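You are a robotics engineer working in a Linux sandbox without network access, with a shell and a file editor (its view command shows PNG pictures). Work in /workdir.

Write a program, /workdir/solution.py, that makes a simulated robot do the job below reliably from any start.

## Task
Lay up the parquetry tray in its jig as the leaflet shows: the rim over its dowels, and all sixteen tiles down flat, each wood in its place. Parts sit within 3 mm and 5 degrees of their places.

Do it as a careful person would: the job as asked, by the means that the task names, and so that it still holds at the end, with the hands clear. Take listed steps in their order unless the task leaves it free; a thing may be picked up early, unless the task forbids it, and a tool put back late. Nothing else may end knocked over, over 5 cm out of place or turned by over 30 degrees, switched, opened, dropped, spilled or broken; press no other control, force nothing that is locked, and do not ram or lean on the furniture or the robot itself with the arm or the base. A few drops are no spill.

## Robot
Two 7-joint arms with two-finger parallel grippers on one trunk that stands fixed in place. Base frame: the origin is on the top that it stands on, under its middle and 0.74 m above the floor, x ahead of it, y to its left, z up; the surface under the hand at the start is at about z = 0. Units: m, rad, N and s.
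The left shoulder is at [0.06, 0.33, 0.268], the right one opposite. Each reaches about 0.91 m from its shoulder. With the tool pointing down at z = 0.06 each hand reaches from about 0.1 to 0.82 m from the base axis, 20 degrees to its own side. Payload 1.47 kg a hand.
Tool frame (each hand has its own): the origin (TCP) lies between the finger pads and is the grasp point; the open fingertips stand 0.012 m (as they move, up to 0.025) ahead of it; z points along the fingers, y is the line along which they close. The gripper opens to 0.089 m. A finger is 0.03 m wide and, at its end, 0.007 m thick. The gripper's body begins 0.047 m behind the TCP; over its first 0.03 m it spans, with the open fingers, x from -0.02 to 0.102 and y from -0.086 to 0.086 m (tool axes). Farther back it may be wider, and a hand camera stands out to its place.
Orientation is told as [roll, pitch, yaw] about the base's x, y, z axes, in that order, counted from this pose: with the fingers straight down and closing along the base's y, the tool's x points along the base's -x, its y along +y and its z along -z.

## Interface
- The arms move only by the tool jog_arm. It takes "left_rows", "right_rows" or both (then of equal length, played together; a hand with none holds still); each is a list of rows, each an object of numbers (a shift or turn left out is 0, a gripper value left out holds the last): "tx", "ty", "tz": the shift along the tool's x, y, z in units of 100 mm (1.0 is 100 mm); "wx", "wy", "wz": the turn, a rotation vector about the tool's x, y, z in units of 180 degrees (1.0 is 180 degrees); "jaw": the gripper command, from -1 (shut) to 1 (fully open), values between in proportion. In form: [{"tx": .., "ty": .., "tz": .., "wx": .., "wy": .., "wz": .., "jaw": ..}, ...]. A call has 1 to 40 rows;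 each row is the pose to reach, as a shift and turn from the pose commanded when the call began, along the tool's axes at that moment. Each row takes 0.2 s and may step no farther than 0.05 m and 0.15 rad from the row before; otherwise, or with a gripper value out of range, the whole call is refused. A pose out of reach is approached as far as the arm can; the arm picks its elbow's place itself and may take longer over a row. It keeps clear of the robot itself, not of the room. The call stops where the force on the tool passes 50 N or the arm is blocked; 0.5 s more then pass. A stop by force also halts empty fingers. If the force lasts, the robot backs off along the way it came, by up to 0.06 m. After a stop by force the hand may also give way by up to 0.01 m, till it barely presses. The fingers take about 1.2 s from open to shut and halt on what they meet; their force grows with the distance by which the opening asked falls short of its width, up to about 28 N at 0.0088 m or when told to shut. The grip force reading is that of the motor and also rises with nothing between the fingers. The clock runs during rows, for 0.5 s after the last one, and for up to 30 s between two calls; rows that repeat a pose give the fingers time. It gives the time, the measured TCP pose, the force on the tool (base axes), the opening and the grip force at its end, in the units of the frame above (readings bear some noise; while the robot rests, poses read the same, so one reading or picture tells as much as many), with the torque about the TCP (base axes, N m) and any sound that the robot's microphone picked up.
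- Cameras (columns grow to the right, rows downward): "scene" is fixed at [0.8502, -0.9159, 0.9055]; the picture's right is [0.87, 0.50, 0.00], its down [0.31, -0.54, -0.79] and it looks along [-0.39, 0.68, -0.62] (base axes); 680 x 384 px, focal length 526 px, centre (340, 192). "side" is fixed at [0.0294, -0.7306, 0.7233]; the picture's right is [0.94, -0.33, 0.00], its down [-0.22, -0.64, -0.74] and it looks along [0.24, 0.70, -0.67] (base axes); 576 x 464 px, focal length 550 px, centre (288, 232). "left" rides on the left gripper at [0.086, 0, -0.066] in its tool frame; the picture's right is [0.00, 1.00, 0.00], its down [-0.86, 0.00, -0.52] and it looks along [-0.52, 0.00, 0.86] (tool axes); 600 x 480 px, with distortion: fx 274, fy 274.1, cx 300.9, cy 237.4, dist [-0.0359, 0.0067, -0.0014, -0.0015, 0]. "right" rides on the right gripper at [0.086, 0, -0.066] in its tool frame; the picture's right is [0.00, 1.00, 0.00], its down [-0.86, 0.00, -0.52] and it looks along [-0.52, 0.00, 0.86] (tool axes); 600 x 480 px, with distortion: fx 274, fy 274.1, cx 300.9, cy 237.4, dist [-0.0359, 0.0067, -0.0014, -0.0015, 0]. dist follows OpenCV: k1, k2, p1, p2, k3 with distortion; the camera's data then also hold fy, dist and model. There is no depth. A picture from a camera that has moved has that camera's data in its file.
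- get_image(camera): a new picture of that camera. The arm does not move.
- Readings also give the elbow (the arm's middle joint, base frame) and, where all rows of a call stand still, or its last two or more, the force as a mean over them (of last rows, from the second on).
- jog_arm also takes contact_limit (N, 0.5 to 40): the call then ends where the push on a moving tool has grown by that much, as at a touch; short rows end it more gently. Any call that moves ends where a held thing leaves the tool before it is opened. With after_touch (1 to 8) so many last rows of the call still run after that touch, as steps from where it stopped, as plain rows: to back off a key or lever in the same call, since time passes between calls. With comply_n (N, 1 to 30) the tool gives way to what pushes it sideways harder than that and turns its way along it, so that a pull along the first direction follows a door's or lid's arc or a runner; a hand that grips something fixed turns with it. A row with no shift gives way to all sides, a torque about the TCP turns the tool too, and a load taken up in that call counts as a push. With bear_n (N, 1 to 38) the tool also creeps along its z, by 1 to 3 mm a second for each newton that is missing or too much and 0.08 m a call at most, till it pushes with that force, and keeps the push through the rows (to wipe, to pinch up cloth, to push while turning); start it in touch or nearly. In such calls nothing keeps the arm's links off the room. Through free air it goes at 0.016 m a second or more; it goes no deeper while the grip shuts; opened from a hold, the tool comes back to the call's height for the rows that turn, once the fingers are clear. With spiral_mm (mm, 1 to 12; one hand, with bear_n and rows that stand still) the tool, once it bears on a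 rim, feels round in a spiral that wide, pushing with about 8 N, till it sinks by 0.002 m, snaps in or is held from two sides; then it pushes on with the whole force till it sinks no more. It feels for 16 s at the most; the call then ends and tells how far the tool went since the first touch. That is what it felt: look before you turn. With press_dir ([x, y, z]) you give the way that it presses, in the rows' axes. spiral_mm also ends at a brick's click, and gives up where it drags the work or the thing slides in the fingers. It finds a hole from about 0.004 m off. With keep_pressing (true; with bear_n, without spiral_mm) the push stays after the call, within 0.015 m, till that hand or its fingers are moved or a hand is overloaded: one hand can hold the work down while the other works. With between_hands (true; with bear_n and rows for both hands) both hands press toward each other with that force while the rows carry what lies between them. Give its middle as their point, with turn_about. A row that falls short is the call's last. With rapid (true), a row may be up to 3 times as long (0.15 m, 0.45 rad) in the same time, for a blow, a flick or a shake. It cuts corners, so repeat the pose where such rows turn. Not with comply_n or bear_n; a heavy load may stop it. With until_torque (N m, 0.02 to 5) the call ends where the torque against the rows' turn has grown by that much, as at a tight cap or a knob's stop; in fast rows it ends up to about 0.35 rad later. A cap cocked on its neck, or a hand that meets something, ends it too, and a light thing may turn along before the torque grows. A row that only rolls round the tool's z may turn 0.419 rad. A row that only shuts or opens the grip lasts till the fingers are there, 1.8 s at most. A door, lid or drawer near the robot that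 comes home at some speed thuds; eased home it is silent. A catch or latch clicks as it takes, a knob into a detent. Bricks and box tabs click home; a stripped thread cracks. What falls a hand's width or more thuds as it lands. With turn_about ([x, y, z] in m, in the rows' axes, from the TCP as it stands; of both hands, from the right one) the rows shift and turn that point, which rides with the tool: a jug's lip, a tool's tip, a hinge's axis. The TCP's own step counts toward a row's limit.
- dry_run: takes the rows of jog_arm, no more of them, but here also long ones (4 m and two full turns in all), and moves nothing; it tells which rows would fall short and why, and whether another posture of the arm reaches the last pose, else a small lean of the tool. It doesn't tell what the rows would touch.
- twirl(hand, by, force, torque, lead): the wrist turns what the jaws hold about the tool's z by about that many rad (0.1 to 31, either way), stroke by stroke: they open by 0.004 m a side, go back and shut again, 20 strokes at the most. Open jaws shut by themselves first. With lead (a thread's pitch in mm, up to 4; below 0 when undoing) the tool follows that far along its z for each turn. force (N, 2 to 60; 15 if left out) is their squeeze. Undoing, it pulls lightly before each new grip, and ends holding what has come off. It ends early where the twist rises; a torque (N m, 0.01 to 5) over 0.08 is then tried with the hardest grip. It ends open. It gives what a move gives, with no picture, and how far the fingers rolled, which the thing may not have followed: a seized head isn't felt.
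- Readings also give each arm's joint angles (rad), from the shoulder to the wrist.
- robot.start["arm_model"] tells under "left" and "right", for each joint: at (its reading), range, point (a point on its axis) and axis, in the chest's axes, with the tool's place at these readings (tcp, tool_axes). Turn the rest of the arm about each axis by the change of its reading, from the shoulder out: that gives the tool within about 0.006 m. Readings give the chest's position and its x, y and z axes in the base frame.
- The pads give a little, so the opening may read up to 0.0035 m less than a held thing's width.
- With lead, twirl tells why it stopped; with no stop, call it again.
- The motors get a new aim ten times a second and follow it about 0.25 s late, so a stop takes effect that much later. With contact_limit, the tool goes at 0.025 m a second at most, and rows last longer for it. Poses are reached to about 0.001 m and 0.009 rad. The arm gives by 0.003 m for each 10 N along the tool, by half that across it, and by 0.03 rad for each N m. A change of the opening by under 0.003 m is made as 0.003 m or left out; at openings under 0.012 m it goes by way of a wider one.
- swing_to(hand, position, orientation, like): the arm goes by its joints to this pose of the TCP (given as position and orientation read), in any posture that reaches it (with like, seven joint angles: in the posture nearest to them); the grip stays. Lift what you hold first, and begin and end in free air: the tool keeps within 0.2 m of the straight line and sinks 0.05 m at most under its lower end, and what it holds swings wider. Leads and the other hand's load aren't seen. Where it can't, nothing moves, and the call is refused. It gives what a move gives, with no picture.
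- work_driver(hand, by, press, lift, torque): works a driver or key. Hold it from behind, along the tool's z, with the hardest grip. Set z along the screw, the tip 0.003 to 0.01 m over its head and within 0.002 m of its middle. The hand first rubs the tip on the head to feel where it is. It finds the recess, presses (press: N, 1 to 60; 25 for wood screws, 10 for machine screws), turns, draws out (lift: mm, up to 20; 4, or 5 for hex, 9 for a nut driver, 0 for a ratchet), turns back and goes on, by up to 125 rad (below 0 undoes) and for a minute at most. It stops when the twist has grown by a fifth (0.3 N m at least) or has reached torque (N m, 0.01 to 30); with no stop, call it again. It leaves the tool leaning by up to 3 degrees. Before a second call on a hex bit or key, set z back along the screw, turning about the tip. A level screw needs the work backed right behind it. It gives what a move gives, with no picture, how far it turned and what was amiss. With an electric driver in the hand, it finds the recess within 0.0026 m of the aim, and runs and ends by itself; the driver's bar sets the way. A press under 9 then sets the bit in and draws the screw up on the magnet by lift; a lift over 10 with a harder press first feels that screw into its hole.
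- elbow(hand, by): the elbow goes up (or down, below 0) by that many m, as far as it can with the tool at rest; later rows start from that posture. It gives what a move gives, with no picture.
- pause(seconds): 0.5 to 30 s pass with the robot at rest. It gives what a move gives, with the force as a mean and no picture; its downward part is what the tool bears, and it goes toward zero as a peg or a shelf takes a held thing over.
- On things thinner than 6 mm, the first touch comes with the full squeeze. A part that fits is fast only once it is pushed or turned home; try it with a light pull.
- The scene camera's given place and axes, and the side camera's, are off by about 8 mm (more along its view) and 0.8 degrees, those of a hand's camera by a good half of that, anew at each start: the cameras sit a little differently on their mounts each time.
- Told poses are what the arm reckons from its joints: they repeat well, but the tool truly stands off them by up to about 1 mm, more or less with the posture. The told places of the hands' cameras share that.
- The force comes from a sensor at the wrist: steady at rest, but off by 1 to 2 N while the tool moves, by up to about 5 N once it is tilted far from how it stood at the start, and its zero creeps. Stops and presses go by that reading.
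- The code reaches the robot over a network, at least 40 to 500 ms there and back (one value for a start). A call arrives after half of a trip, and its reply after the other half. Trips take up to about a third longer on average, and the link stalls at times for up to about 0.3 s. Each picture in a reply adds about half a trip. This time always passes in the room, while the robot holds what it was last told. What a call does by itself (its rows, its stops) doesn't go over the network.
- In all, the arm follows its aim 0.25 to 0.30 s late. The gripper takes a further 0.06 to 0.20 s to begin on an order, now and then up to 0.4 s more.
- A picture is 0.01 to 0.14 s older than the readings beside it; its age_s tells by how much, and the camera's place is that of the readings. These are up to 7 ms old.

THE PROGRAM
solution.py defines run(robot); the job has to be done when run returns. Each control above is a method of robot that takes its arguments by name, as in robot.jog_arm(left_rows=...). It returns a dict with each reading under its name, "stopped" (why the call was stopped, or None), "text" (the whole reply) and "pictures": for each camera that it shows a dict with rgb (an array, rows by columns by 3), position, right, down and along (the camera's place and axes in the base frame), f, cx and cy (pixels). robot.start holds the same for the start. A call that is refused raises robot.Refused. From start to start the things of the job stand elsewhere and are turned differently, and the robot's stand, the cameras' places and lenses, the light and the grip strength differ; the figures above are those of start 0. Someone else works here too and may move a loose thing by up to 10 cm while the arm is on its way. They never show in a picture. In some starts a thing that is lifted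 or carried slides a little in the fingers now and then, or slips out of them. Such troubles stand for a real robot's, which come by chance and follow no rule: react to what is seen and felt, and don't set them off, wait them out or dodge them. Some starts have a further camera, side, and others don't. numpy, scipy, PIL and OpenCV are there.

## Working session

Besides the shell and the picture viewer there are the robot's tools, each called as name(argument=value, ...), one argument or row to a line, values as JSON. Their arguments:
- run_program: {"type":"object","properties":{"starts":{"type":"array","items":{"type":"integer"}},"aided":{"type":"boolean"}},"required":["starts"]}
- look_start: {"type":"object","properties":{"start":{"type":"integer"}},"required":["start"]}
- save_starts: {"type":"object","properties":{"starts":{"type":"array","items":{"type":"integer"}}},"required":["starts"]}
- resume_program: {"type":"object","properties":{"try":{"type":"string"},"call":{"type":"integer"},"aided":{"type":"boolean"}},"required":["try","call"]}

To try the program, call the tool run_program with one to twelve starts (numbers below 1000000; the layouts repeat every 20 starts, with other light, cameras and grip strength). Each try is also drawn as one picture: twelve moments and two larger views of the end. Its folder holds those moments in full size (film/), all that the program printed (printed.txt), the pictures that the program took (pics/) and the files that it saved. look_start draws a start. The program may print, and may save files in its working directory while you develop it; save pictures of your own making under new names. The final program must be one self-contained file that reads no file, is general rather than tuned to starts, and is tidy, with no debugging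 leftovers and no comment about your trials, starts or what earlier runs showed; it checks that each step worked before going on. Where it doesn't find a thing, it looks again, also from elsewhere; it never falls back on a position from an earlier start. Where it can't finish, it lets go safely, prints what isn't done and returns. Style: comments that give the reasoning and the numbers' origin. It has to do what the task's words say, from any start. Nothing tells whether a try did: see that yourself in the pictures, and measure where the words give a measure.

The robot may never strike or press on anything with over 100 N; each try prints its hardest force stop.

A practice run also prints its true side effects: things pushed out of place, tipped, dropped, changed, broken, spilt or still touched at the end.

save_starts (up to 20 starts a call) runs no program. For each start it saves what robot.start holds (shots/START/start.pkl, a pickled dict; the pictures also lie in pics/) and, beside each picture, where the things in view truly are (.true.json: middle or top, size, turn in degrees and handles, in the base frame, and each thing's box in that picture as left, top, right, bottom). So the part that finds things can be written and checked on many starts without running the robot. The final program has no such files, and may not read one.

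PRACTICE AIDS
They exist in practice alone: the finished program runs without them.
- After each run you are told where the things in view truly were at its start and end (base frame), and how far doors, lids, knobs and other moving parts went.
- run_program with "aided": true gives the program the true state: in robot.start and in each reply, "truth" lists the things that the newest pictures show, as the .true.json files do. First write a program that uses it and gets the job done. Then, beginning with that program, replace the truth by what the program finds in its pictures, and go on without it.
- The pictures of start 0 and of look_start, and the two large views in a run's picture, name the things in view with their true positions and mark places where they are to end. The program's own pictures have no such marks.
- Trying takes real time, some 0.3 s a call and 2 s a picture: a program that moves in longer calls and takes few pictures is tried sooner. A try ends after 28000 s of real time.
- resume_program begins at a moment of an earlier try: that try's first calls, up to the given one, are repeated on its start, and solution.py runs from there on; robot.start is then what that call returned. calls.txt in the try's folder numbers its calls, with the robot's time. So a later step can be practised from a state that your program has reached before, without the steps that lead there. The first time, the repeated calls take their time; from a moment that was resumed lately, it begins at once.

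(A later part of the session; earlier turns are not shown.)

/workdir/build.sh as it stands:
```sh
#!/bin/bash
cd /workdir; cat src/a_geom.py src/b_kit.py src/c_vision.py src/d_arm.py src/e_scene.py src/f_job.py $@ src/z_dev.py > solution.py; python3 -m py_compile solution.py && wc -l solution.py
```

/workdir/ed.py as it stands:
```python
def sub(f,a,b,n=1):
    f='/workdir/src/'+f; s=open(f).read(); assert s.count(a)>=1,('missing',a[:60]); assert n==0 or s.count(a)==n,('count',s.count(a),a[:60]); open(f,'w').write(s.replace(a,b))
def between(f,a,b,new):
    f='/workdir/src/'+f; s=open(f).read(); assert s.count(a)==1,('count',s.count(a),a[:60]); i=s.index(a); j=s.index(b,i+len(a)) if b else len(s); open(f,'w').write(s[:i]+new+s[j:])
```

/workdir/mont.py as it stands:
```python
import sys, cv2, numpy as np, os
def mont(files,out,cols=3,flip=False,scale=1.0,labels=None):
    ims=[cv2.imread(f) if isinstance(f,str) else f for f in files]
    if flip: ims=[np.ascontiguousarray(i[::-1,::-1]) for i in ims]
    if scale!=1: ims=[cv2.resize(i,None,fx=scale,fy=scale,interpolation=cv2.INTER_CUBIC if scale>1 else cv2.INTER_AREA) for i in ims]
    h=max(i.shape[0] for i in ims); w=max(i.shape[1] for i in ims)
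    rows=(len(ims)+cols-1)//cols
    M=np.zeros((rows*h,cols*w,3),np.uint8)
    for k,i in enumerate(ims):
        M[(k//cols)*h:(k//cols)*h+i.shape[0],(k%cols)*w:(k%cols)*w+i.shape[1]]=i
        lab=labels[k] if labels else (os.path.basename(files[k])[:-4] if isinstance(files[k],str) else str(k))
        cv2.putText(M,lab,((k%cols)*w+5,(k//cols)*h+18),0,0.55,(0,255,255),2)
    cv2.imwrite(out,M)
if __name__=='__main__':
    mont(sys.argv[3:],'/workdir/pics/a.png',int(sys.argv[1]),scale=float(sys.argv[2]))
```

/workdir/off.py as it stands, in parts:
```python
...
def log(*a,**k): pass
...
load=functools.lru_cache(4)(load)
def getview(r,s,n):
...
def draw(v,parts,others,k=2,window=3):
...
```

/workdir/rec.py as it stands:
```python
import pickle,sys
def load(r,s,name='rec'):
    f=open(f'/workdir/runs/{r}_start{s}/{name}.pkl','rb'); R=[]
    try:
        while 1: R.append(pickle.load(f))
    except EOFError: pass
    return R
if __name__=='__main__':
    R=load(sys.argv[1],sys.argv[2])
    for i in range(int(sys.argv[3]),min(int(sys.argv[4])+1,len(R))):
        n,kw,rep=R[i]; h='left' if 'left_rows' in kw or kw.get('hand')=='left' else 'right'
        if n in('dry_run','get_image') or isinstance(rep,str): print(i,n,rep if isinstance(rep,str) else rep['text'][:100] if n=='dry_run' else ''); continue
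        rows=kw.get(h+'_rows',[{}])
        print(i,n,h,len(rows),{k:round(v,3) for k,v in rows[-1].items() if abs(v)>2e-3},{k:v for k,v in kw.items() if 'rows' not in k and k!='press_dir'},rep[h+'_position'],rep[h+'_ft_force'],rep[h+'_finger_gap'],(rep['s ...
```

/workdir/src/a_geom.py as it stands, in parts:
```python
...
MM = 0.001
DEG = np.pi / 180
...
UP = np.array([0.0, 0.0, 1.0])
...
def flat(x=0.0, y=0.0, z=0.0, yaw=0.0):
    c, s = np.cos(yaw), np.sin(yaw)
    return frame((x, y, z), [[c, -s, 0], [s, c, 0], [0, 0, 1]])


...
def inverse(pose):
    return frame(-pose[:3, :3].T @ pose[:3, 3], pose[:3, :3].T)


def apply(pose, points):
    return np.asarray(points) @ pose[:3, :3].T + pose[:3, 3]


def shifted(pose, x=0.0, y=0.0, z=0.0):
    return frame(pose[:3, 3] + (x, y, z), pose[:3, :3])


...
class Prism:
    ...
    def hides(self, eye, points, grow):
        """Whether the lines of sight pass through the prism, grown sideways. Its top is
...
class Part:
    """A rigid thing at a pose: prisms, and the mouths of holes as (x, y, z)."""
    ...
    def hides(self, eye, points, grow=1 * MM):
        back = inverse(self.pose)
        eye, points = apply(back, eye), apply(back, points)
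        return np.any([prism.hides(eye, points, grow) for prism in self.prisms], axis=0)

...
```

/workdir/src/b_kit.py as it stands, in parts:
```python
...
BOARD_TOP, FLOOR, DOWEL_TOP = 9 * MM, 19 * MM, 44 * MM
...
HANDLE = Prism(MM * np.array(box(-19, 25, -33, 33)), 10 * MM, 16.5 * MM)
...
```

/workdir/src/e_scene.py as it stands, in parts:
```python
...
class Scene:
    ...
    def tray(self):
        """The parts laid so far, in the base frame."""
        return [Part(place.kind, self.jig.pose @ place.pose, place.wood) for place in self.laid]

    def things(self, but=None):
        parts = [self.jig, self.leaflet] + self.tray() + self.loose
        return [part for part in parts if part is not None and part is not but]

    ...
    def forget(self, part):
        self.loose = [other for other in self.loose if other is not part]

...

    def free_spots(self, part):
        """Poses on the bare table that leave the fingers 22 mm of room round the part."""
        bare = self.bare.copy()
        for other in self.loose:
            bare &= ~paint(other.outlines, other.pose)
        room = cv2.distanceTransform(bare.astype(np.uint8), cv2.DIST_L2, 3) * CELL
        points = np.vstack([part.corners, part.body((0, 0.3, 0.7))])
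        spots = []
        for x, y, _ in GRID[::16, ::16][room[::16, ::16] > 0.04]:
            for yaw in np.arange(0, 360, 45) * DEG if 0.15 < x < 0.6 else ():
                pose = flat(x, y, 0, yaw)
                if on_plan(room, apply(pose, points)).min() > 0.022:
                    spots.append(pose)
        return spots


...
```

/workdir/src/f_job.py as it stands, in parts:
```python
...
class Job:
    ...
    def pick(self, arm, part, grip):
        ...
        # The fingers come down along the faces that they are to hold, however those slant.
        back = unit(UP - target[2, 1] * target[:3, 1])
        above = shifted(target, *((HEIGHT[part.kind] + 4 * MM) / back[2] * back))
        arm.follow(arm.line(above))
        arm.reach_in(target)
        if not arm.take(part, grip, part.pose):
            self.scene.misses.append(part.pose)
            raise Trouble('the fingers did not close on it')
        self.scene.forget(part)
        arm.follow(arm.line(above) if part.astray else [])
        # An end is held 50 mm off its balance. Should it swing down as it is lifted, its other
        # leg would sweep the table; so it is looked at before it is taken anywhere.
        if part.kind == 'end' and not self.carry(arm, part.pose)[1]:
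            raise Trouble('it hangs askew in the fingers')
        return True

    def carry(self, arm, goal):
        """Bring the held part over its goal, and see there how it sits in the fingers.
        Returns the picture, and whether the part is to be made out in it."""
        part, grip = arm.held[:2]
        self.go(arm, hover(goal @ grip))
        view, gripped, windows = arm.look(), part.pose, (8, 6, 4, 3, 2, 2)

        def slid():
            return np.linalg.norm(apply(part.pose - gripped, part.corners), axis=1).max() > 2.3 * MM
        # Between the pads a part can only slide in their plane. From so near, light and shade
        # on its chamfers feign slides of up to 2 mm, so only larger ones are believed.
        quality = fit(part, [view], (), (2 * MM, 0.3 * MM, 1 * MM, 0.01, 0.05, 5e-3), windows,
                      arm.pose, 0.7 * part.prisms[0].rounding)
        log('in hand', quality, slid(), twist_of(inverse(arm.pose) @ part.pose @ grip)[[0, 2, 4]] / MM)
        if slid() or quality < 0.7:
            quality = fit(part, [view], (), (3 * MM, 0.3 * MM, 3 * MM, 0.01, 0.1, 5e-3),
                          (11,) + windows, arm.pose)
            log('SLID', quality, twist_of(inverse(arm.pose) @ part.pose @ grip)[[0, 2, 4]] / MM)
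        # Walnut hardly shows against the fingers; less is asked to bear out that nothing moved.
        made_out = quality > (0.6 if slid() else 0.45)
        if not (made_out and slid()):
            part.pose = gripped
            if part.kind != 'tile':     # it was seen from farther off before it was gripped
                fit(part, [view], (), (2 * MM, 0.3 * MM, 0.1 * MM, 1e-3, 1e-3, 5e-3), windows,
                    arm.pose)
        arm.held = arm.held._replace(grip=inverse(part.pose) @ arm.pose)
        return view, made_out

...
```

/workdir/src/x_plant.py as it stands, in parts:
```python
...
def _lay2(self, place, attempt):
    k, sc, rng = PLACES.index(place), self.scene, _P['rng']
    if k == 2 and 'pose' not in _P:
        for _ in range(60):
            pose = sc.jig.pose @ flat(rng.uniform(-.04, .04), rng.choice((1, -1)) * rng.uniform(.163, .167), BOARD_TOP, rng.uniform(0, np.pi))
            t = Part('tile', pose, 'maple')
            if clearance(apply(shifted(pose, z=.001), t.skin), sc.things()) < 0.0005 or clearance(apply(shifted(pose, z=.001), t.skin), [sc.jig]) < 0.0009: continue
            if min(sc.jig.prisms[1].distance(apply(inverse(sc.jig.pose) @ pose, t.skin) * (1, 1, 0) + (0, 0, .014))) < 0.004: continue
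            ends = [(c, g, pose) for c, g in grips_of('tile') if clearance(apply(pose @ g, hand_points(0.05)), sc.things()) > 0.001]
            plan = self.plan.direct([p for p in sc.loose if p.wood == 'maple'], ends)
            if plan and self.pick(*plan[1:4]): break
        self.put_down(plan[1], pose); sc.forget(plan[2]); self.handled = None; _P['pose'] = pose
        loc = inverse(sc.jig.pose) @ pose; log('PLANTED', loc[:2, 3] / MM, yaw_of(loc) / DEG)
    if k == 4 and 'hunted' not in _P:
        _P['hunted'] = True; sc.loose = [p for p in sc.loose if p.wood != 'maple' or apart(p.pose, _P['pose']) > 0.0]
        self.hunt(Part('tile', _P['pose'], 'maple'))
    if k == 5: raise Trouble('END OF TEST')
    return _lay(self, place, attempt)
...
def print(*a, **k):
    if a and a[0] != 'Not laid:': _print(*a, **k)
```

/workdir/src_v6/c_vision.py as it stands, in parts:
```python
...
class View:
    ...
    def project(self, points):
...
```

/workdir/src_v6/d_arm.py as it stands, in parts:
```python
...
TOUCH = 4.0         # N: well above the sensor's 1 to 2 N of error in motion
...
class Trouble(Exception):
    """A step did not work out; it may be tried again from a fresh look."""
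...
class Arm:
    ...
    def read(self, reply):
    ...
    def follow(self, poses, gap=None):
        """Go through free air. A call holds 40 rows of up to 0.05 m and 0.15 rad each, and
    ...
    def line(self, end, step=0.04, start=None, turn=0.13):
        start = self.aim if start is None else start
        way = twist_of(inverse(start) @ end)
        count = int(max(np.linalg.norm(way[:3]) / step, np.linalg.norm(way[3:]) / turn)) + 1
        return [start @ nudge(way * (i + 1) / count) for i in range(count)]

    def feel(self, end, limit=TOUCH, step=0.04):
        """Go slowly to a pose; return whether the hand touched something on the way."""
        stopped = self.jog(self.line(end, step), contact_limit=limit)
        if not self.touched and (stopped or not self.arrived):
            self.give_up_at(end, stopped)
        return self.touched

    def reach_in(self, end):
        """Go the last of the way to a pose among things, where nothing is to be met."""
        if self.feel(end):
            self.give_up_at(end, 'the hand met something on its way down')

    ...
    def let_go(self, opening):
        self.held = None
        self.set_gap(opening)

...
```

run_program(
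  starts=[505,509,515,516,512,520],
  aided=true,
)

```text
start 505: the program ran to its end; ended at 1058 s after 503 calls; force stops 0; side effects: none; picture: runs/031_start505/film.png
truly, at the start (base frame, m): rim rail middle [0.484, -0.001, 0.013], turned -96.0 degrees; rim end middle [0.321, -0.573, 0.013], turned -107.0 degrees; rim rail middle [0.479, -0.198, 0.013], turned -76.0 degrees; rim end middle [0.338, 0.358, 0.013], turned 93.0 degrees; maple tile middle [0.465, 0.142, 0.007], turned -121.0 degrees; maple tile middle [0.386, -0.342, 0.007], turned -61.0 degrees; maple tile middle [0.386, 0.234, 0.007], turned -120.0 degrees; maple tile middle [0.179, -0.336, 0.007], turned -47.0 degrees; maple tile middle [0.312, 0.117, 0.007], turned -106.0 degrees; maple tile middle [0.386, -0.434, 0.007], turned -57.0 degrees; walnut tile middle [0.137, 0.083, 0.007], turned -126.0 degrees; walnut tile middle [0.465, 0.234, 0.007], turned -119.0 degrees; walnut tile middle [0.16, 0.246, 0.007], turned -116.0 degrees; walnut tile middle [0.307, -0.434, 0.007], turned -62.0 degrees; walnut tile middle [0.576, -0.383, 0.007], turned -44.0 degrees; walnut tile middle [0.386, 0.142, 0.007], turned -119.0 degrees
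truly, at the end (base frame, m): rim rail middle [0.403, -0.099, 0.034], turned 89.0 degrees; rim end middle [0.305, -0.218, 0.035], turned -90.0 degrees; rim rail middle [0.211, -0.097, 0.04], turned -91.0 degrees; rim end middle [0.308, 0.022, 0.038], turned 90.0 degrees; maple tile middle [0.465, 0.142, 0.007], turned -121.0 degrees; maple tile middle [0.386, -0.342, 0.007], turned -61.0 degrees; maple tile middle [0.386, 0.234, 0.007], turned -120.0 degrees; maple tile middle [0.179, -0.336, 0.007], turned -47.0 degrees; maple tile middle [0.243, -0.058, 0.033], turned 60.0 degrees; maple tile middle [0.386, -0.434, 0.007], turned -57.0 degrees; walnut tile middle [0.137, 0.083, 0.007], turned -126.0 degrees; walnut tile middle [0.465, 0.234, 0.007], turned -119.0 degrees; walnut tile middle [0.16, 0.246, 0.007], turned -116.0 degrees; walnut tile middle [0.307, -0.434, 0.007], turned -62.0 degrees; walnut tile middle [0.576, -0.383, 0.007], turned -44.0 degrees; walnut tile middle [0.386, 0.142, 0.007], turned -119.0 degrees
Stopped: the hand met something on its way down

start 509: the program ran to its end; ended at 345 s after 188 calls; force stops 0; side effects: none; picture: runs/031_start509/film.png
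truly, at the start (base frame, m): rim rail middle [0.459, 0.107, 0.013], turned -90.0 degrees; rim end middle [0.22, -0.493, 0.013], turned -83.0 degrees; rim rail middle [0.529, -0.117, 0.013], turned -92.0 degrees; rim end middle [0.422, 0.475, 0.013], turned 94.0 degrees; maple tile middle [0.465, 0.242, 0.007], turned -121.0 degrees; maple tile middle [0.386, -0.242, 0.007], turned -61.0 degrees; maple tile middle [0.386, 0.334, 0.007], turned -120.0 degrees; maple tile middle [0.179, -0.249, 0.007], turned -25.0 degrees; maple tile middle [0.316, 0.216, 0.007], turned -102.0 degrees; maple tile middle [0.387, -0.346, 0.007], turned -61.0 degrees; walnut tile middle [0.118, 0.131, 0.007], turned -121.0 degrees; walnut tile middle [0.511, 0.358, 0.007], turned -100.0 degrees; walnut tile middle [0.165, 0.278, 0.007], turned -104.0 degrees; walnut tile middle [0.307, -0.334, 0.007], turned -62.0 degrees; walnut tile middle [0.466, -0.365, 0.007], turned -77.0 degrees; walnut tile middle [0.386, 0.242, 0.007], turned -119.0 degrees
truly, at the end (base frame, m): rim rail middle [0.213, 0.001, 0.032], turned -90.0 degrees; rim end middle [0.31, -0.12, 0.032], turned -90.0 degrees; rim rail middle [0.406, 0.0, 0.032], turned 90.0 degrees; rim end middle [0.31, 0.121, 0.032], turned 89.0 degrees; maple tile middle [0.465, 0.242, 0.007], turned -121.0 degrees; maple tile middle [0.386, -0.242, 0.007], turned -61.0 degrees; maple tile middle [0.386, 0.334, 0.007], turned -120.0 degrees; maple tile middle [0.179, -0.249, 0.007], turned -25.0 degrees; maple tile middle [0.316, 0.216, 0.007], turned -102.0 degrees; maple tile middle [0.244, 0.064, 0.026], turned 59.0 degrees; walnut tile middle [0.118, 0.131, 0.007], turned -121.0 degrees; walnut tile middle [0.511, 0.358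, 0.007], turned -100.0 degrees; walnut tile middle [0.165, 0.278, 0.007], turned -104.0 degrees; walnut tile middle [0.307, -0.334, 0.007], turned -62.0 degrees; walnut tile middle [0.466, -0.365, 0.007], turned -77.0 degrees; walnut tile middle [0.386, 0.242, 0.007], turned -119.0 degrees
Stopped: END OF TEST

start 515: the program ran to its end; ended at 924 s after 443 calls; force stops 0; side effects: none; picture: runs/031_start515/film.png
truly, at the start (base frame, m): rim rail middle [0.496, 0.079, 0.013], turned -94.0 degrees; rim end middle [0.392, -0.491, 0.013], turned -90.0 degrees; rim rail middle [0.475, -0.109, 0.013], turned -90.0 degrees; rim end middle [0.456, 0.485, 0.013], turned 67.0 degrees; maple tile middle [0.471, 0.227, 0.007], turned -137.0 degrees; maple tile middle [0.392, -0.214, 0.007], turned -74.0 degrees; maple tile middle [0.39, 0.333, 0.007], turned -104.0 degrees; maple tile middle [0.126, -0.209, 0.007], turned -87.0 degrees; maple tile middle [0.304, 0.218, 0.007], turned -113.0 degrees; maple tile middle [0.386, -0.334, 0.007], turned -57.0 degrees; walnut tile middle [0.142, 0.211, 0.007], turned -120.0 degrees; walnut tile middle [0.599, 0.301, 0.007], turned -101.0 degrees; walnut tile middle [0.183, 0.338, 0.007], turned -149.0 degrees; walnut tile middle [0.307, -0.334, 0.007], turned -62.0 degrees; walnut tile middle [0.511, -0.344, 0.007], turned -35.0 degrees; walnut tile middle [0.386, 0.242, 0.007], turned -119.0 degrees
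truly, at the end (base frame, m): rim rail middle [0.441, 0.019, 0.039], turned 107.0 degrees; rim end middle [0.385, -0.124, 0.039], turned -73.0 degrees; rim rail middle [0.258, -0.036, 0.039], turned -73.0 degrees; rim end middle [0.315, 0.107, 0.039], turned 106.0 degrees; maple tile middle [0.491, -0.16, 0.007], turned -93.0 degrees; maple tile middle [0.392, -0.214, 0.007], turned -74.0 degrees; maple tile middle [0.39, 0.333, 0.007], turned -104.0 degrees; maple tile middle [0.126, -0.209, 0.007], turned -87.0 degrees; maple tile middle [0.304, 0.218, 0.007], turned -113.0 degrees; maple tile middle [0.386, -0.334, 0.007], turned -57.0 degrees; walnut tile middle [0.142, 0.211, 0.007], turned -120.0 degrees; walnut tile middle [0.599, 0.301, 0.007], turned -101.0 degrees; walnut tile middle [0.183, 0.338, 0.007], turned -149.0 degrees; walnut tile middle [0.307, -0.334, 0.007], turned -62.0 degrees; walnut tile middle [0.511, -0.344, 0.007], turned -35.0 degrees; walnut tile middle [0.386, 0.242, 0.007], turned -119.0 degrees
Stopped: it does not go down

start 516: the program ran to its end; ended at 302 s after 145 calls; force stops 0; side effects: none; picture: runs/031_start516/film.png
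truly, at the start (base frame, m): rim rail middle [0.461, 0.083, 0.013], turned -84.0 degrees; rim end middle [0.263, -0.479, 0.013], turned -101.0 degrees; rim rail middle [0.482, -0.109, 0.013], turned -86.0 degrees; rim end middle [0.424, 0.466, 0.013], turned 98.0 degrees; maple tile middle [0.465, 0.242, 0.007], turned -121.0 degrees; maple tile middle [0.386, -0.242, 0.007], turned -61.0 degrees; maple tile middle [0.386, 0.334, 0.007], turned -120.0 degrees; maple tile middle [0.106, -0.188, 0.007], turned -53.0 degrees; maple tile middle [0.307, 0.242, 0.007], turned -120.0 degrees; maple tile middle [0.386, -0.334, 0.007], turned -57.0 degrees; walnut tile middle [0.095, 0.161, 0.007], turned -118.0 degrees; walnut tile middle [0.529, 0.34, 0.007], turned -102.0 degrees; walnut tile middle [0.231, 0.253, 0.007], turned -111.0 degrees; walnut tile middle [0.307, -0.334, 0.007], turned -62.0 degrees; walnut tile middle [0.487, -0.333, 0.007], turned -97.0 degrees; walnut tile middle [0.386, 0.242, 0.007], turned -119.0 degrees
truly, at the end (base frame, m): rim rail middle [0.214, 0.0, 0.032], turned -89.0 degrees; rim end middle [0.311, -0.12, 0.032], turned -90.0 degrees; rim rail middle [0.406, 0.001, 0.032], turned 90.0 degrees; rim end middle [0.309, 0.121, 0.032], turned 90.0 degrees; maple tile middle [0.465, 0.242, 0.007], turned -121.0 degrees; maple tile middle [0.386, -0.242, 0.007], turned -61.0 degrees; maple tile middle [0.386, 0.334, 0.007], turned -120.0 degrees; maple tile middle [0.106, -0.188, 0.007], turned -53.0 degrees; maple tile middle [0.334, -0.168, 0.017], turned -128.0 degrees; maple tile middle [0.386, -0.334, 0.007], turned -57.0 degrees; walnut tile middle [0.095, 0.161, 0.007], turned -118.0 degrees; walnut tile middle [0.529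, 0.34, 0.007], turned -102.0 degrees; walnut tile middle [0.231, 0.253, 0.007], turned -111.0 degrees; walnut tile middle [0.307, -0.334, 0.007], turned -62.0 degrees; walnut tile middle [0.487, -0.333, 0.007], turned -97.0 degrees; walnut tile middle [0.386, 0.242, 0.007], turned -119.0 degrees
Stopped: no part for it can be reached

start 512: the program ran to its end; ended at 366 s after 187 calls; force stops 0; side effects: none; picture: runs/031_start512/film.png
truly, at the start (base frame, m): rim rail middle [0.484, 0.204, 0.013], turned -94.0 degrees; rim end middle [0.299, -0.406, 0.013], turned -65.0 degrees; rim rail middle [0.505, -0.01, 0.013], turned -92.0 degrees; rim end middle [0.248, 0.577, 0.013], turned 70.0 degrees; maple tile middle [0.465, 0.342, 0.007], turned -121.0 degrees; maple tile middle [0.386, -0.142, 0.007], turned -61.0 degrees; maple tile middle [0.386, 0.434, 0.007], turned -120.0 degrees; maple tile middle [0.17, -0.126, 0.007], turned -71.0 degrees; maple tile middle [0.307, 0.342, 0.007], turned -120.0 degrees; maple tile middle [0.386, -0.234, 0.007], turned -57.0 degrees; walnut tile middle [0.224, 0.313, 0.007], turned -100.0 degrees; walnut tile middle [0.554, 0.408, 0.007], turned -98.0 degrees; walnut tile middle [0.195, 0.422, 0.007], turned -125.0 degrees; walnut tile middle [0.307, -0.234, 0.007], turned -62.0 degrees; walnut tile middle [0.5, -0.251, 0.007], turned -39.0 degrees; walnut tile middle [0.386, 0.342, 0.007], turned -119.0 degrees
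truly, at the end (base frame, m): rim rail middle [0.406, 0.1, 0.032], turned 90.0 degrees; rim end middle [0.31, -0.02, 0.032], turned -90.0 degrees; rim rail middle [0.213, 0.1, 0.032], turned -90.0 degrees; rim end middle [0.31, 0.221, 0.032], turned 90.0 degrees; maple tile middle [0.465, 0.342, 0.007], turned -121.0 degrees; maple tile middle [0.386, -0.142, 0.007], turned -61.0 degrees; maple tile middle [0.245, 0.164, 0.026], turned -121.0 degrees; maple tile middle [0.17, -0.126, 0.007], turned -71.0 degrees; maple tile middle [0.307, 0.342, 0.007], turned -120.0 degrees; maple tile middle [0.386, -0.234, 0.007], turned -57.0 degrees; walnut tile middle [0.224, 0.313, 0.007], turned -100.0 degrees; walnut tile middle [0.554, 0.408, 0.007], turned -98.0 degrees; walnut tile middle [0.195, 0.422, 0.007], turned -125.0 degrees; walnut tile middle [0.307, -0.234, 0.007], turned -62.0 degrees; walnut tile middle [0.5, -0.251, 0.007], turned -39.0 degrees; walnut tile middle [0.386, 0.342, 0.007], turned -119.0 degrees
Stopped: END OF TEST

start 520: the program ran to its end; ended at 371 s after 194 calls; force stops 0; side effects: none; picture: runs/031_start520/film.png
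truly, at the start (base frame, m): rim rail middle [0.475, 0.18, 0.013], turned -82.0 degrees; rim end middle [0.337, -0.381, 0.013], turned -88.0 degrees; rim rail middle [0.486, -0.01, 0.013], turned -90.0 degrees; rim end middle [0.384, 0.589, 0.013], turned 61.0 degrees; maple tile middle [0.465, 0.342, 0.007], turned -121.0 degrees; maple tile middle [0.386, -0.142, 0.007], turned -61.0 degrees; maple tile middle [0.386, 0.434, 0.007], turned -120.0 degrees; maple tile middle [0.125, -0.135, 0.007], turned -45.0 degrees; maple tile middle [0.307, 0.342, 0.007], turned -120.0 degrees; maple tile middle [0.386, -0.234, 0.007], turned -57.0 degrees; walnut tile middle [0.149, 0.252, 0.007], turned -104.0 degrees; walnut tile middle [0.465, 0.434, 0.007], turned -119.0 degrees; walnut tile middle [0.202, 0.429, 0.007], turned -139.0 degrees; walnut tile middle [0.31, -0.262, 0.007], turned -93.0 degrees; walnut tile middle [0.557, -0.205, 0.007], turned -62.0 degrees; walnut tile middle [0.386, 0.342, 0.007], turned -119.0 degrees
truly, at the end (base frame, m): rim rail middle [0.405, 0.1, 0.032], turned 90.0 degrees; rim end middle [0.31, -0.021, 0.032], turned -90.0 degrees; rim rail middle [0.213, 0.1, 0.032], turned -90.0 degrees; rim end middle [0.31, 0.221, 0.032], turned 89.0 degrees; maple tile middle [0.244, 0.164, 0.026], turned -121.0 degrees; maple tile middle [0.386, -0.142, 0.007], turned -61.0 degrees; maple tile middle [0.386, 0.434, 0.007], turned -120.0 degrees; maple tile middle [0.125, -0.135, 0.007], turned -45.0 degrees; maple tile middle [0.307, 0.342, 0.007], turned -120.0 degrees; maple tile middle [0.386, -0.234, 0.007], turned -57.0 degrees; walnut tile middle [0.149, 0.252, 0.007], turned -104.0 degrees; walnut tile middle [0.465, 0.434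, 0.007], turned -119.0 degrees; walnut tile middle [0.202, 0.429, 0.007], turned -139.0 degrees; walnut tile middle [0.31, -0.262, 0.007], turned -93.0 degrees; walnut tile middle [0.557, -0.205, 0.007], turned -62.0 degrees; walnut tile middle [0.386, 0.342, 0.007], turned -119.0 degrees
Stopped: END OF TEST
```

```bash
cd /workdir; for s in 505 509 515 516 512 520; do echo "-- $s"; sed -n '/PLANTED/,$p' runs/031_start$s/log.txt | grep -E "PLANTED|TROUBLE|hunt|drag|detour|tile seen|Error|touch" | sed -E 's/ +/ /g' | cut -c1-120; done
```

```text
-- 505
 86 170.3 PLANTED [-38.92 164.39] 65.56
 136 258.7 hunt maple tile [271.24 64.18] (array([270.86, 68.46, 9.14]), 63, 9)
 136 258.7 detour [290. 160. 0.] 15.00
 165 305.2 TROUBLE the hand met something on its way down
 175 330.2 hunt maple tile [245.59 -57.59] (array([247.68, -55.79, 26.61]), -120, 5)
 178 341.9 TROUBLE the hand met something on its way down
 188 366.1 hunt maple tile [247.68 -55.79] (array([247.76, -55.2 , 26.67]), 61, 4)
 188 366.1 drag [247.76 -55.2 26.67] [ 46.19 -19.13 0. ]
 191 378.0 touch 0.53 [-0.4 -0.5 1. ]
 200 400.4 hunt maple tile [247.76 -55.2 ] (array([294.2 , -74.35, 24.36]), -119, 2)
 200 400.4 detour [490. -80. 0.] 0.00
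 230 443.8 TROUBLE the hand met something on its way down
 240 469.6 hunt maple tile [245.11 -57.32] (array([242.57, -57.27, 26.47]), 59, 4)
 243 481.8 TROUBLE the hand met something on its way down
 254 506.8 hunt maple tile [242.57 -57.27] (array([242.49, -56.89, 27.36]), 59, 4)
 254 506.8 drag [242.49 -56.89 27.36] [ 46.19 -19.13 0. ]
 258 519.5 touch -0.76 [ 0.1 -0.8 0.4]
 267 542.4 hunt maple tile [242.49 -56.89] (array([288.51, -75.69, 24.34]), -121, 2)
 267 542.4 drag [288.51 -75.69 24.34] [ 35.36 -35.36 0. ]
 271 555.1 touch 0.46 [ 0.5 -0.4 0.6]
 281 580.3 hunt maple tile [288.51 -75.69] (array([ 322.51, -109.16, 23.14]), 59, 4)
 281 580.3 detour [ 490. -120. 0.] 0.00
 309 622.9 TROUBLE the hand met something on its way down
 319 648.5 hunt maple tile [245.11 -57.32] (array([242.96, -57.85, 26.12]), -121, 3)
 327 677.8 TROUBLE the hand met something on its way down
 337 703.8 hunt maple tile [242.96 -57.85] (array([243.17, -58.47, 25.85]), 59, 3)
 337 703.8 drag [243.17 -58.47 25.85] [ 35.36 -35.36 0. ]
 340 715.4 touch 0.75 [ 0.2 -0.6 0.6]
 349 737.9 hunt maple tile [243.17 -58.47] (array([279.16, -93.74, 23.69]), -121, 3)
 349 737.9 drag [279.16 -93.74 23.69] [50. 0. 0.]
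 352 749.7 touch 1.21 [ 0.1 -0.4 1. ]
 361 772.5 hunt maple tile [279.16 -93.74] (array([328.67, -92.86, 22.85]), 60, 2)
 361 772.5 detour [ 490. -120. 0.] 0.00
 389 815.7 TROUBLE the hand met something on its way down
 399 841.2 hunt maple tile [245.11 -57.32] (array([243.47, -58.57, 26.14]), -121, 4)
 408 869.1 TROUBLE the hand met something on its way down
 419 897.2 hunt maple tile [243.47 -58.57] (array([244.07, -58.68, 26.05]), 59, 4)
 419 897.2 drag [244.07 -58.68 26.05] [46.19 19.13 0. ]
 423 909.8 touch 0.55 [ 1.1 -0.3 0.8]
 433 933.5 hunt maple tile [244.07 -58.68] (array([289.82, -39.02, 25.13]), 60, 4)
 433 933.5 detour [250. 120. 0.] 0.00
 462 978.0 TROUBLE the hand met something on its way down
 472 1002.3 hunt maple tile [245.11 -57.32] (array([242.28, -58.77, 27.21]), 59, 5)
 472 1002.3 detour [490. -80. 0.] 5.00
 500 1047.4 TROUBLE the hand met something on its way down
-- 509
 109 214.9 PLANTED [ 30.96 -166.74] 69.39
 152 285.7 hunt maple tile [ 340.88 -166.86] (array([ 342.51, -169.21, 9.73]), 64, 16)
 152 285.7 detour [ 490. -160. 0.] 0.00
 185 333.5 tile seen 0.74 [-2.19 0.93] -0.75 maple
-- 515
 84 158.5 PLANTED [ 26.03 -166.4 ] 0.51
 126 220.3 hunt maple tile [ 335.88 -167.3 ] (array([ 336.68, -170.69, 8.92]), -178, 21)
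 126 220.3 detour [ 490. -160. 0.] 10.00
 150 273.4 TROUBLE it does not go down
 169 305.6 hunt maple tile [ 489.73 -159.77] (array([ 489.97, -158.63, 1.02]), 90, 0)
 181 341.6 TROUBLE it does not go down
 201 374.5 hunt maple tile [ 490.09 -158.81] (array([ 490.43, -159.23, -0.17]), -91, 1)
 213 410.4 TROUBLE it does not go down
 235 448.2 hunt maple tile [ 490.67 -159.12] (array([ 490.99, -159.07, -0.2 ]), -91, 1)
 246 484.2 TROUBLE it does not go down
 264 518.4 hunt maple tile [ 490.88 -159.01] (array([ 490.53, -158.63, -0.07]), 89, 2)
 276 555.2 TROUBLE it does not go down
 295 590.6 hunt maple tile [ 490.93 -158.74] (array([ 490.43, -158.14, -0.01]), -91, 2)
 306 626.3 TROUBLE it does not go down
 325 660.1 hunt maple tile [ 490.95 -158.6 ] (array([ 490.48, -159.58, 0.22]), -92, 1)
 336 695.9 TROUBLE it does not go down
 355 728.2 hunt maple tile [ 490.98 -160.01] (array([ 490.61, -159.89, -0.12]), 88, 1)
 367 764.2 TROUBLE it does not go down
 387 796.9 hunt maple tile [ 490.66 -160.09] (array([ 490.32, -159.46, 0.33]), -92, 2)
 399 833.1 TROUBLE it does not go down
 421 869.6 hunt maple tile [ 490.61 -159.87] (array([ 490.65, -159.63, -0.29]), 88, 1)
 433 905.7 TROUBLE it does not go down
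-- 516
 91 188.2 PLANTED [ 22.47 -164.45] 54.56
 139 271.4 hunt maple tile [ 333. -163.81] (array([ 334.26, -164.73, 9.94]), 52, 18)
 139 271.4 TROUBLE no part for it can be reached
 145 301.6 TROUBLE no part for it can be reached
 145 301.6 TROUBLE no part for it can be reached
 145 301.6 TROUBLE no part for it can be reached
 145 301.6 TROUBLE no part for it can be reached
 145 301.6 TROUBLE no part for it can be reached
 145 301.6 TROUBLE no part for it can be reached
 145 301.6 TROUBLE no part for it can be reached
 145 301.6 TROUBLE no part for it can be reached
 145 301.6 TROUBLE no part for it can be reached
-- 512
 106 231.1 PLANTED [ 26.94 163.59] 9.91
 151 307.8 hunt maple tile [336.69 264.31] (array([339.45, 274.7 , 7.69]), 17, 18)
 151 307.8 detour [490. 240. 0.] 5.00
 184 357.3 tile seen 0.84 [0.38 1.76] -0.62 maple
-- 520
 81 149.4 PLANTED [ 28.52 -163.9 ] 45.88
 124 215.0 hunt maple tile [338.87 -63.8 ] (array([337.37, -69.46, 8.51]), 43, 18)
 124 215.0 drag [337.37 -69.46 8.51] [ -0. -50. 0.]
 128 243.6 touch -6.16 [ 0.2 -0.4 0.2]
 137 263.0 hunt maple tile [337.37 -69.46] (array([340.59, -72.5 , 7.92]), 27, 22)
 137 263.0 TROUBLE it does not slide
 141 277.1 drag [340.59 -72.5 7.92] [50. 0. 0.]
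 147 293.0 touch 0.44 [-0.2 -0.1 0.8]
 156 311.9 hunt maple tile [340.59 -72.5 ] (array([389.22, -79.86, 4.86]), -152, 15)
 156 311.9 detour [ 490. -160. 0.] 5.00
 189 359.2 tile seen 0.84 [-0.33 1.69] -0.43 maple
```

```bash
cd /workdir; ./build.sh; python3 - <<'E'
from off import *
for s in (516,509,515,520):
    R=load('031',str(s),'rec'); L=open(f'runs/031_start{s}/log.txt').read().split('\n')
    n=int([l for l in L if 'hunt maple' in l][0].split()[0])
    T=[r[2]['truth'] for r in R[n-8:n+1] if isinstance(r[2],dict) and r[2].get('truth')]
    for t in T[-1:]:
        t=t['things'] if isinstance(t,dict) else t
        print(s,[(x['centre'],x['yaw'],x['tilt']) for x in t if 'maple' in x['name'] and x['centre'][2]>0.01])
j,v=getview('031',516,-1); t=[p for p in j.loose if p.astray]
ims=[]
for n in (-1,-2,-3):
    jj,v=getview('031',516,n); t=Part('tile',jj.jig.pose@flat(.023,-.165,BOARD_TOP,54*DEG),'maple'); im=draw(v,[t],jj.things(),3)
    c=(v.project(t.pose[:3,3])*3).astype(int); P=cv2.copyMakeBorder(im,220,220,220,220,0); ims.append(P[c[1]:c[1]+440,c[0]:c[0]+440])
mont(ims,'pics/a.png',3)
E
```

```text
2120 solution.py
516 [([0.334, -0.168, 0.017], -128.0, 18)]
509 [([0.343, -0.171, 0.017], -116.0, 16)]
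515 [([0.337, -0.173, 0.015], -178.0, 22)]
520 [([0.338, -0.071, 0.016], -137.0, 19)]
```

View /workdir/pics/a.png

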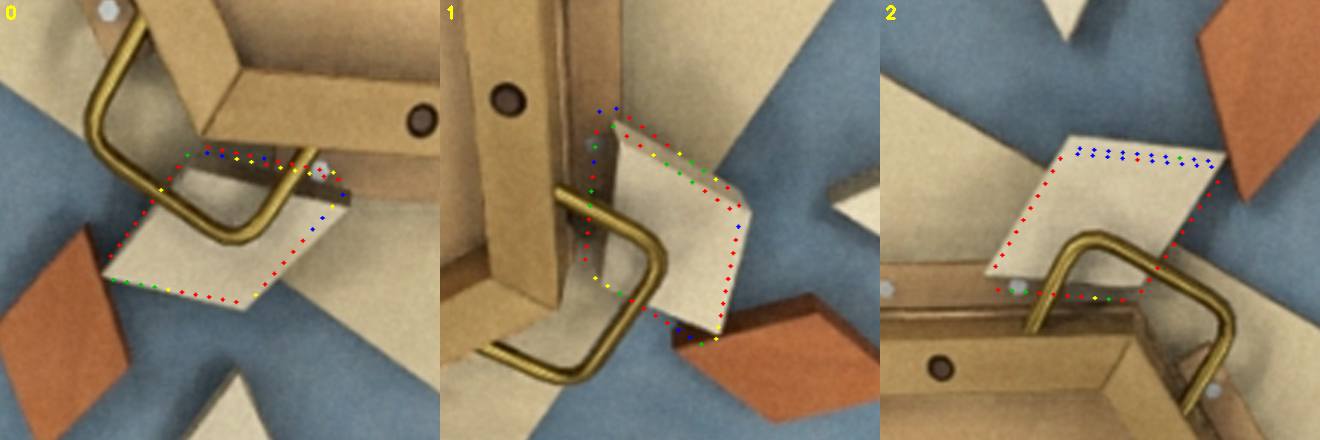

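```bash
cd /workdir; python3 - <<'E'
from ed import *
sub('e_scene.py','''    def free_spots(self, part):
''','''    def way_from_under(self, part):
        """The shift that frees a part lying outside the rim under a handle, if it does. Lifted
        as it lies, it would take the whole tray along, since that stands loose in the jig."""
        for end in self.tray():
            points = apply(inverse(end.pose) @ part.pose, part.skin)
            if (end.kind == 'end' and points[:, 0].mean() > HANDLE.outline[:, 0].min()
                    and HANDLE.hides(UP, points, 2 * MM).any()):
                return end.pose[:3, 0] * (HANDLE.outline[:, 0].max() + 5 * MM - points[:, 0].min())
        return None

    def free_spots(self, part):
''')
sub('f_job.py','''        self.scene.forget(part)
        arm.follow(arm.line(above) if part.astray else [])
''','''        self.scene.forget(part)
        way = self.scene.way_from_under(part)
        if way is not None:
            log('from under', way / MM)
            arm.reach_in(shifted(arm.aim, *(way + 1 * MM * UP)))
        elif part.astray:
            arm.follow(arm.line(above))
''')
E
./build.sh; python3 - <<'E'
from off import *
j,v=getview('031',516,-1); rng=np.random.default_rng(0)
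for loc in [(23,-165,9,54),(-39,164,9,65),(-70,160,9,0),(0,100,19,0),(0,102,19,90),(0,160,36,0),(0,200,0,90),(0,230,0,0)]:
    t=Part('tile',j.jig.pose@flat(*(np.array(loc[:3])*MM),loc[3]*DEG)); w=j.way_from_under(t); print(loc,None if w is None else (w/MM).round())
E
```

```text
2135 solution.py
(23, -165, 9, 54) [ -0. -44.  -0.]
(-39, 164, 9, 65) [ 0. 49.  0.]
(-70, 160, 9, 0) [ 0. 40.  0.]
(0, 100, 19, 0) None
(0, 102, 19, 90) None
(0, 160, 36, 0) None
(0, 200, 0, 90) [ 0. 17.  0.]
(0, 230, 0, 0) None
```

```bash
cd /workdir; python3 - <<'E'
from ed import *
between('e_scene.py','    def way_from_under(self, part):','    def free_spots','''    def way_from_under(self, part):
        """If a part lies outside the rim and under a handle, the shift that takes it clear."""
        for end in (laid for laid in self.tray() if laid.kind == 'end'):
            points = apply(inverse(end.pose) @ part.pose, part.skin)
            under = points[HANDLE.hides(UP, points, 2 * MM)]
            if len(under) and points[:, 0].mean() > HANDLE.outline[:, 0].min():
                return end.pose[:3, 0] * (HANDLE.outline[:, 0].max() + 8 * MM - under[:, 0].min())
        return None

''')
between('f_job.py','        way = self.scene.way_from_under(part)','        # An end is held 50 mm','''        if not self.draw_out(arm) and part.astray:
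            arm.follow(arm.line(above))
''')
sub('f_job.py','''    def carry(self, arm, goal):
''','''    def draw_out(self, arm):
        """Pull what is held from under a handle, if it lies so, and tell whether it did. Lifted
        as it lies, it would take the whole tray along, since that stands loose in the jig."""
        way = self.scene.way_from_under(arm.held.part)
        if way is None:
            return False
        log('from under', way / MM)
        if arm.feel(shifted(arm.aim, *way), 2 * TOUCH):
            arm.let_go(arm.held.opening)
            raise Trouble('it is wedged under a handle')
        arm.held = arm.held._replace(spot=arm.held.part.pose)
        return True

    def carry(self, arm, goal):
''')
E
sed -i 's/rng.uniform(-.04, .04)/rng.choice((1, -1)) * rng.uniform(.025, .06)/' src/x_plant.py; ./build.sh src/x_plant.py
```

```text
2173 solution.py
```

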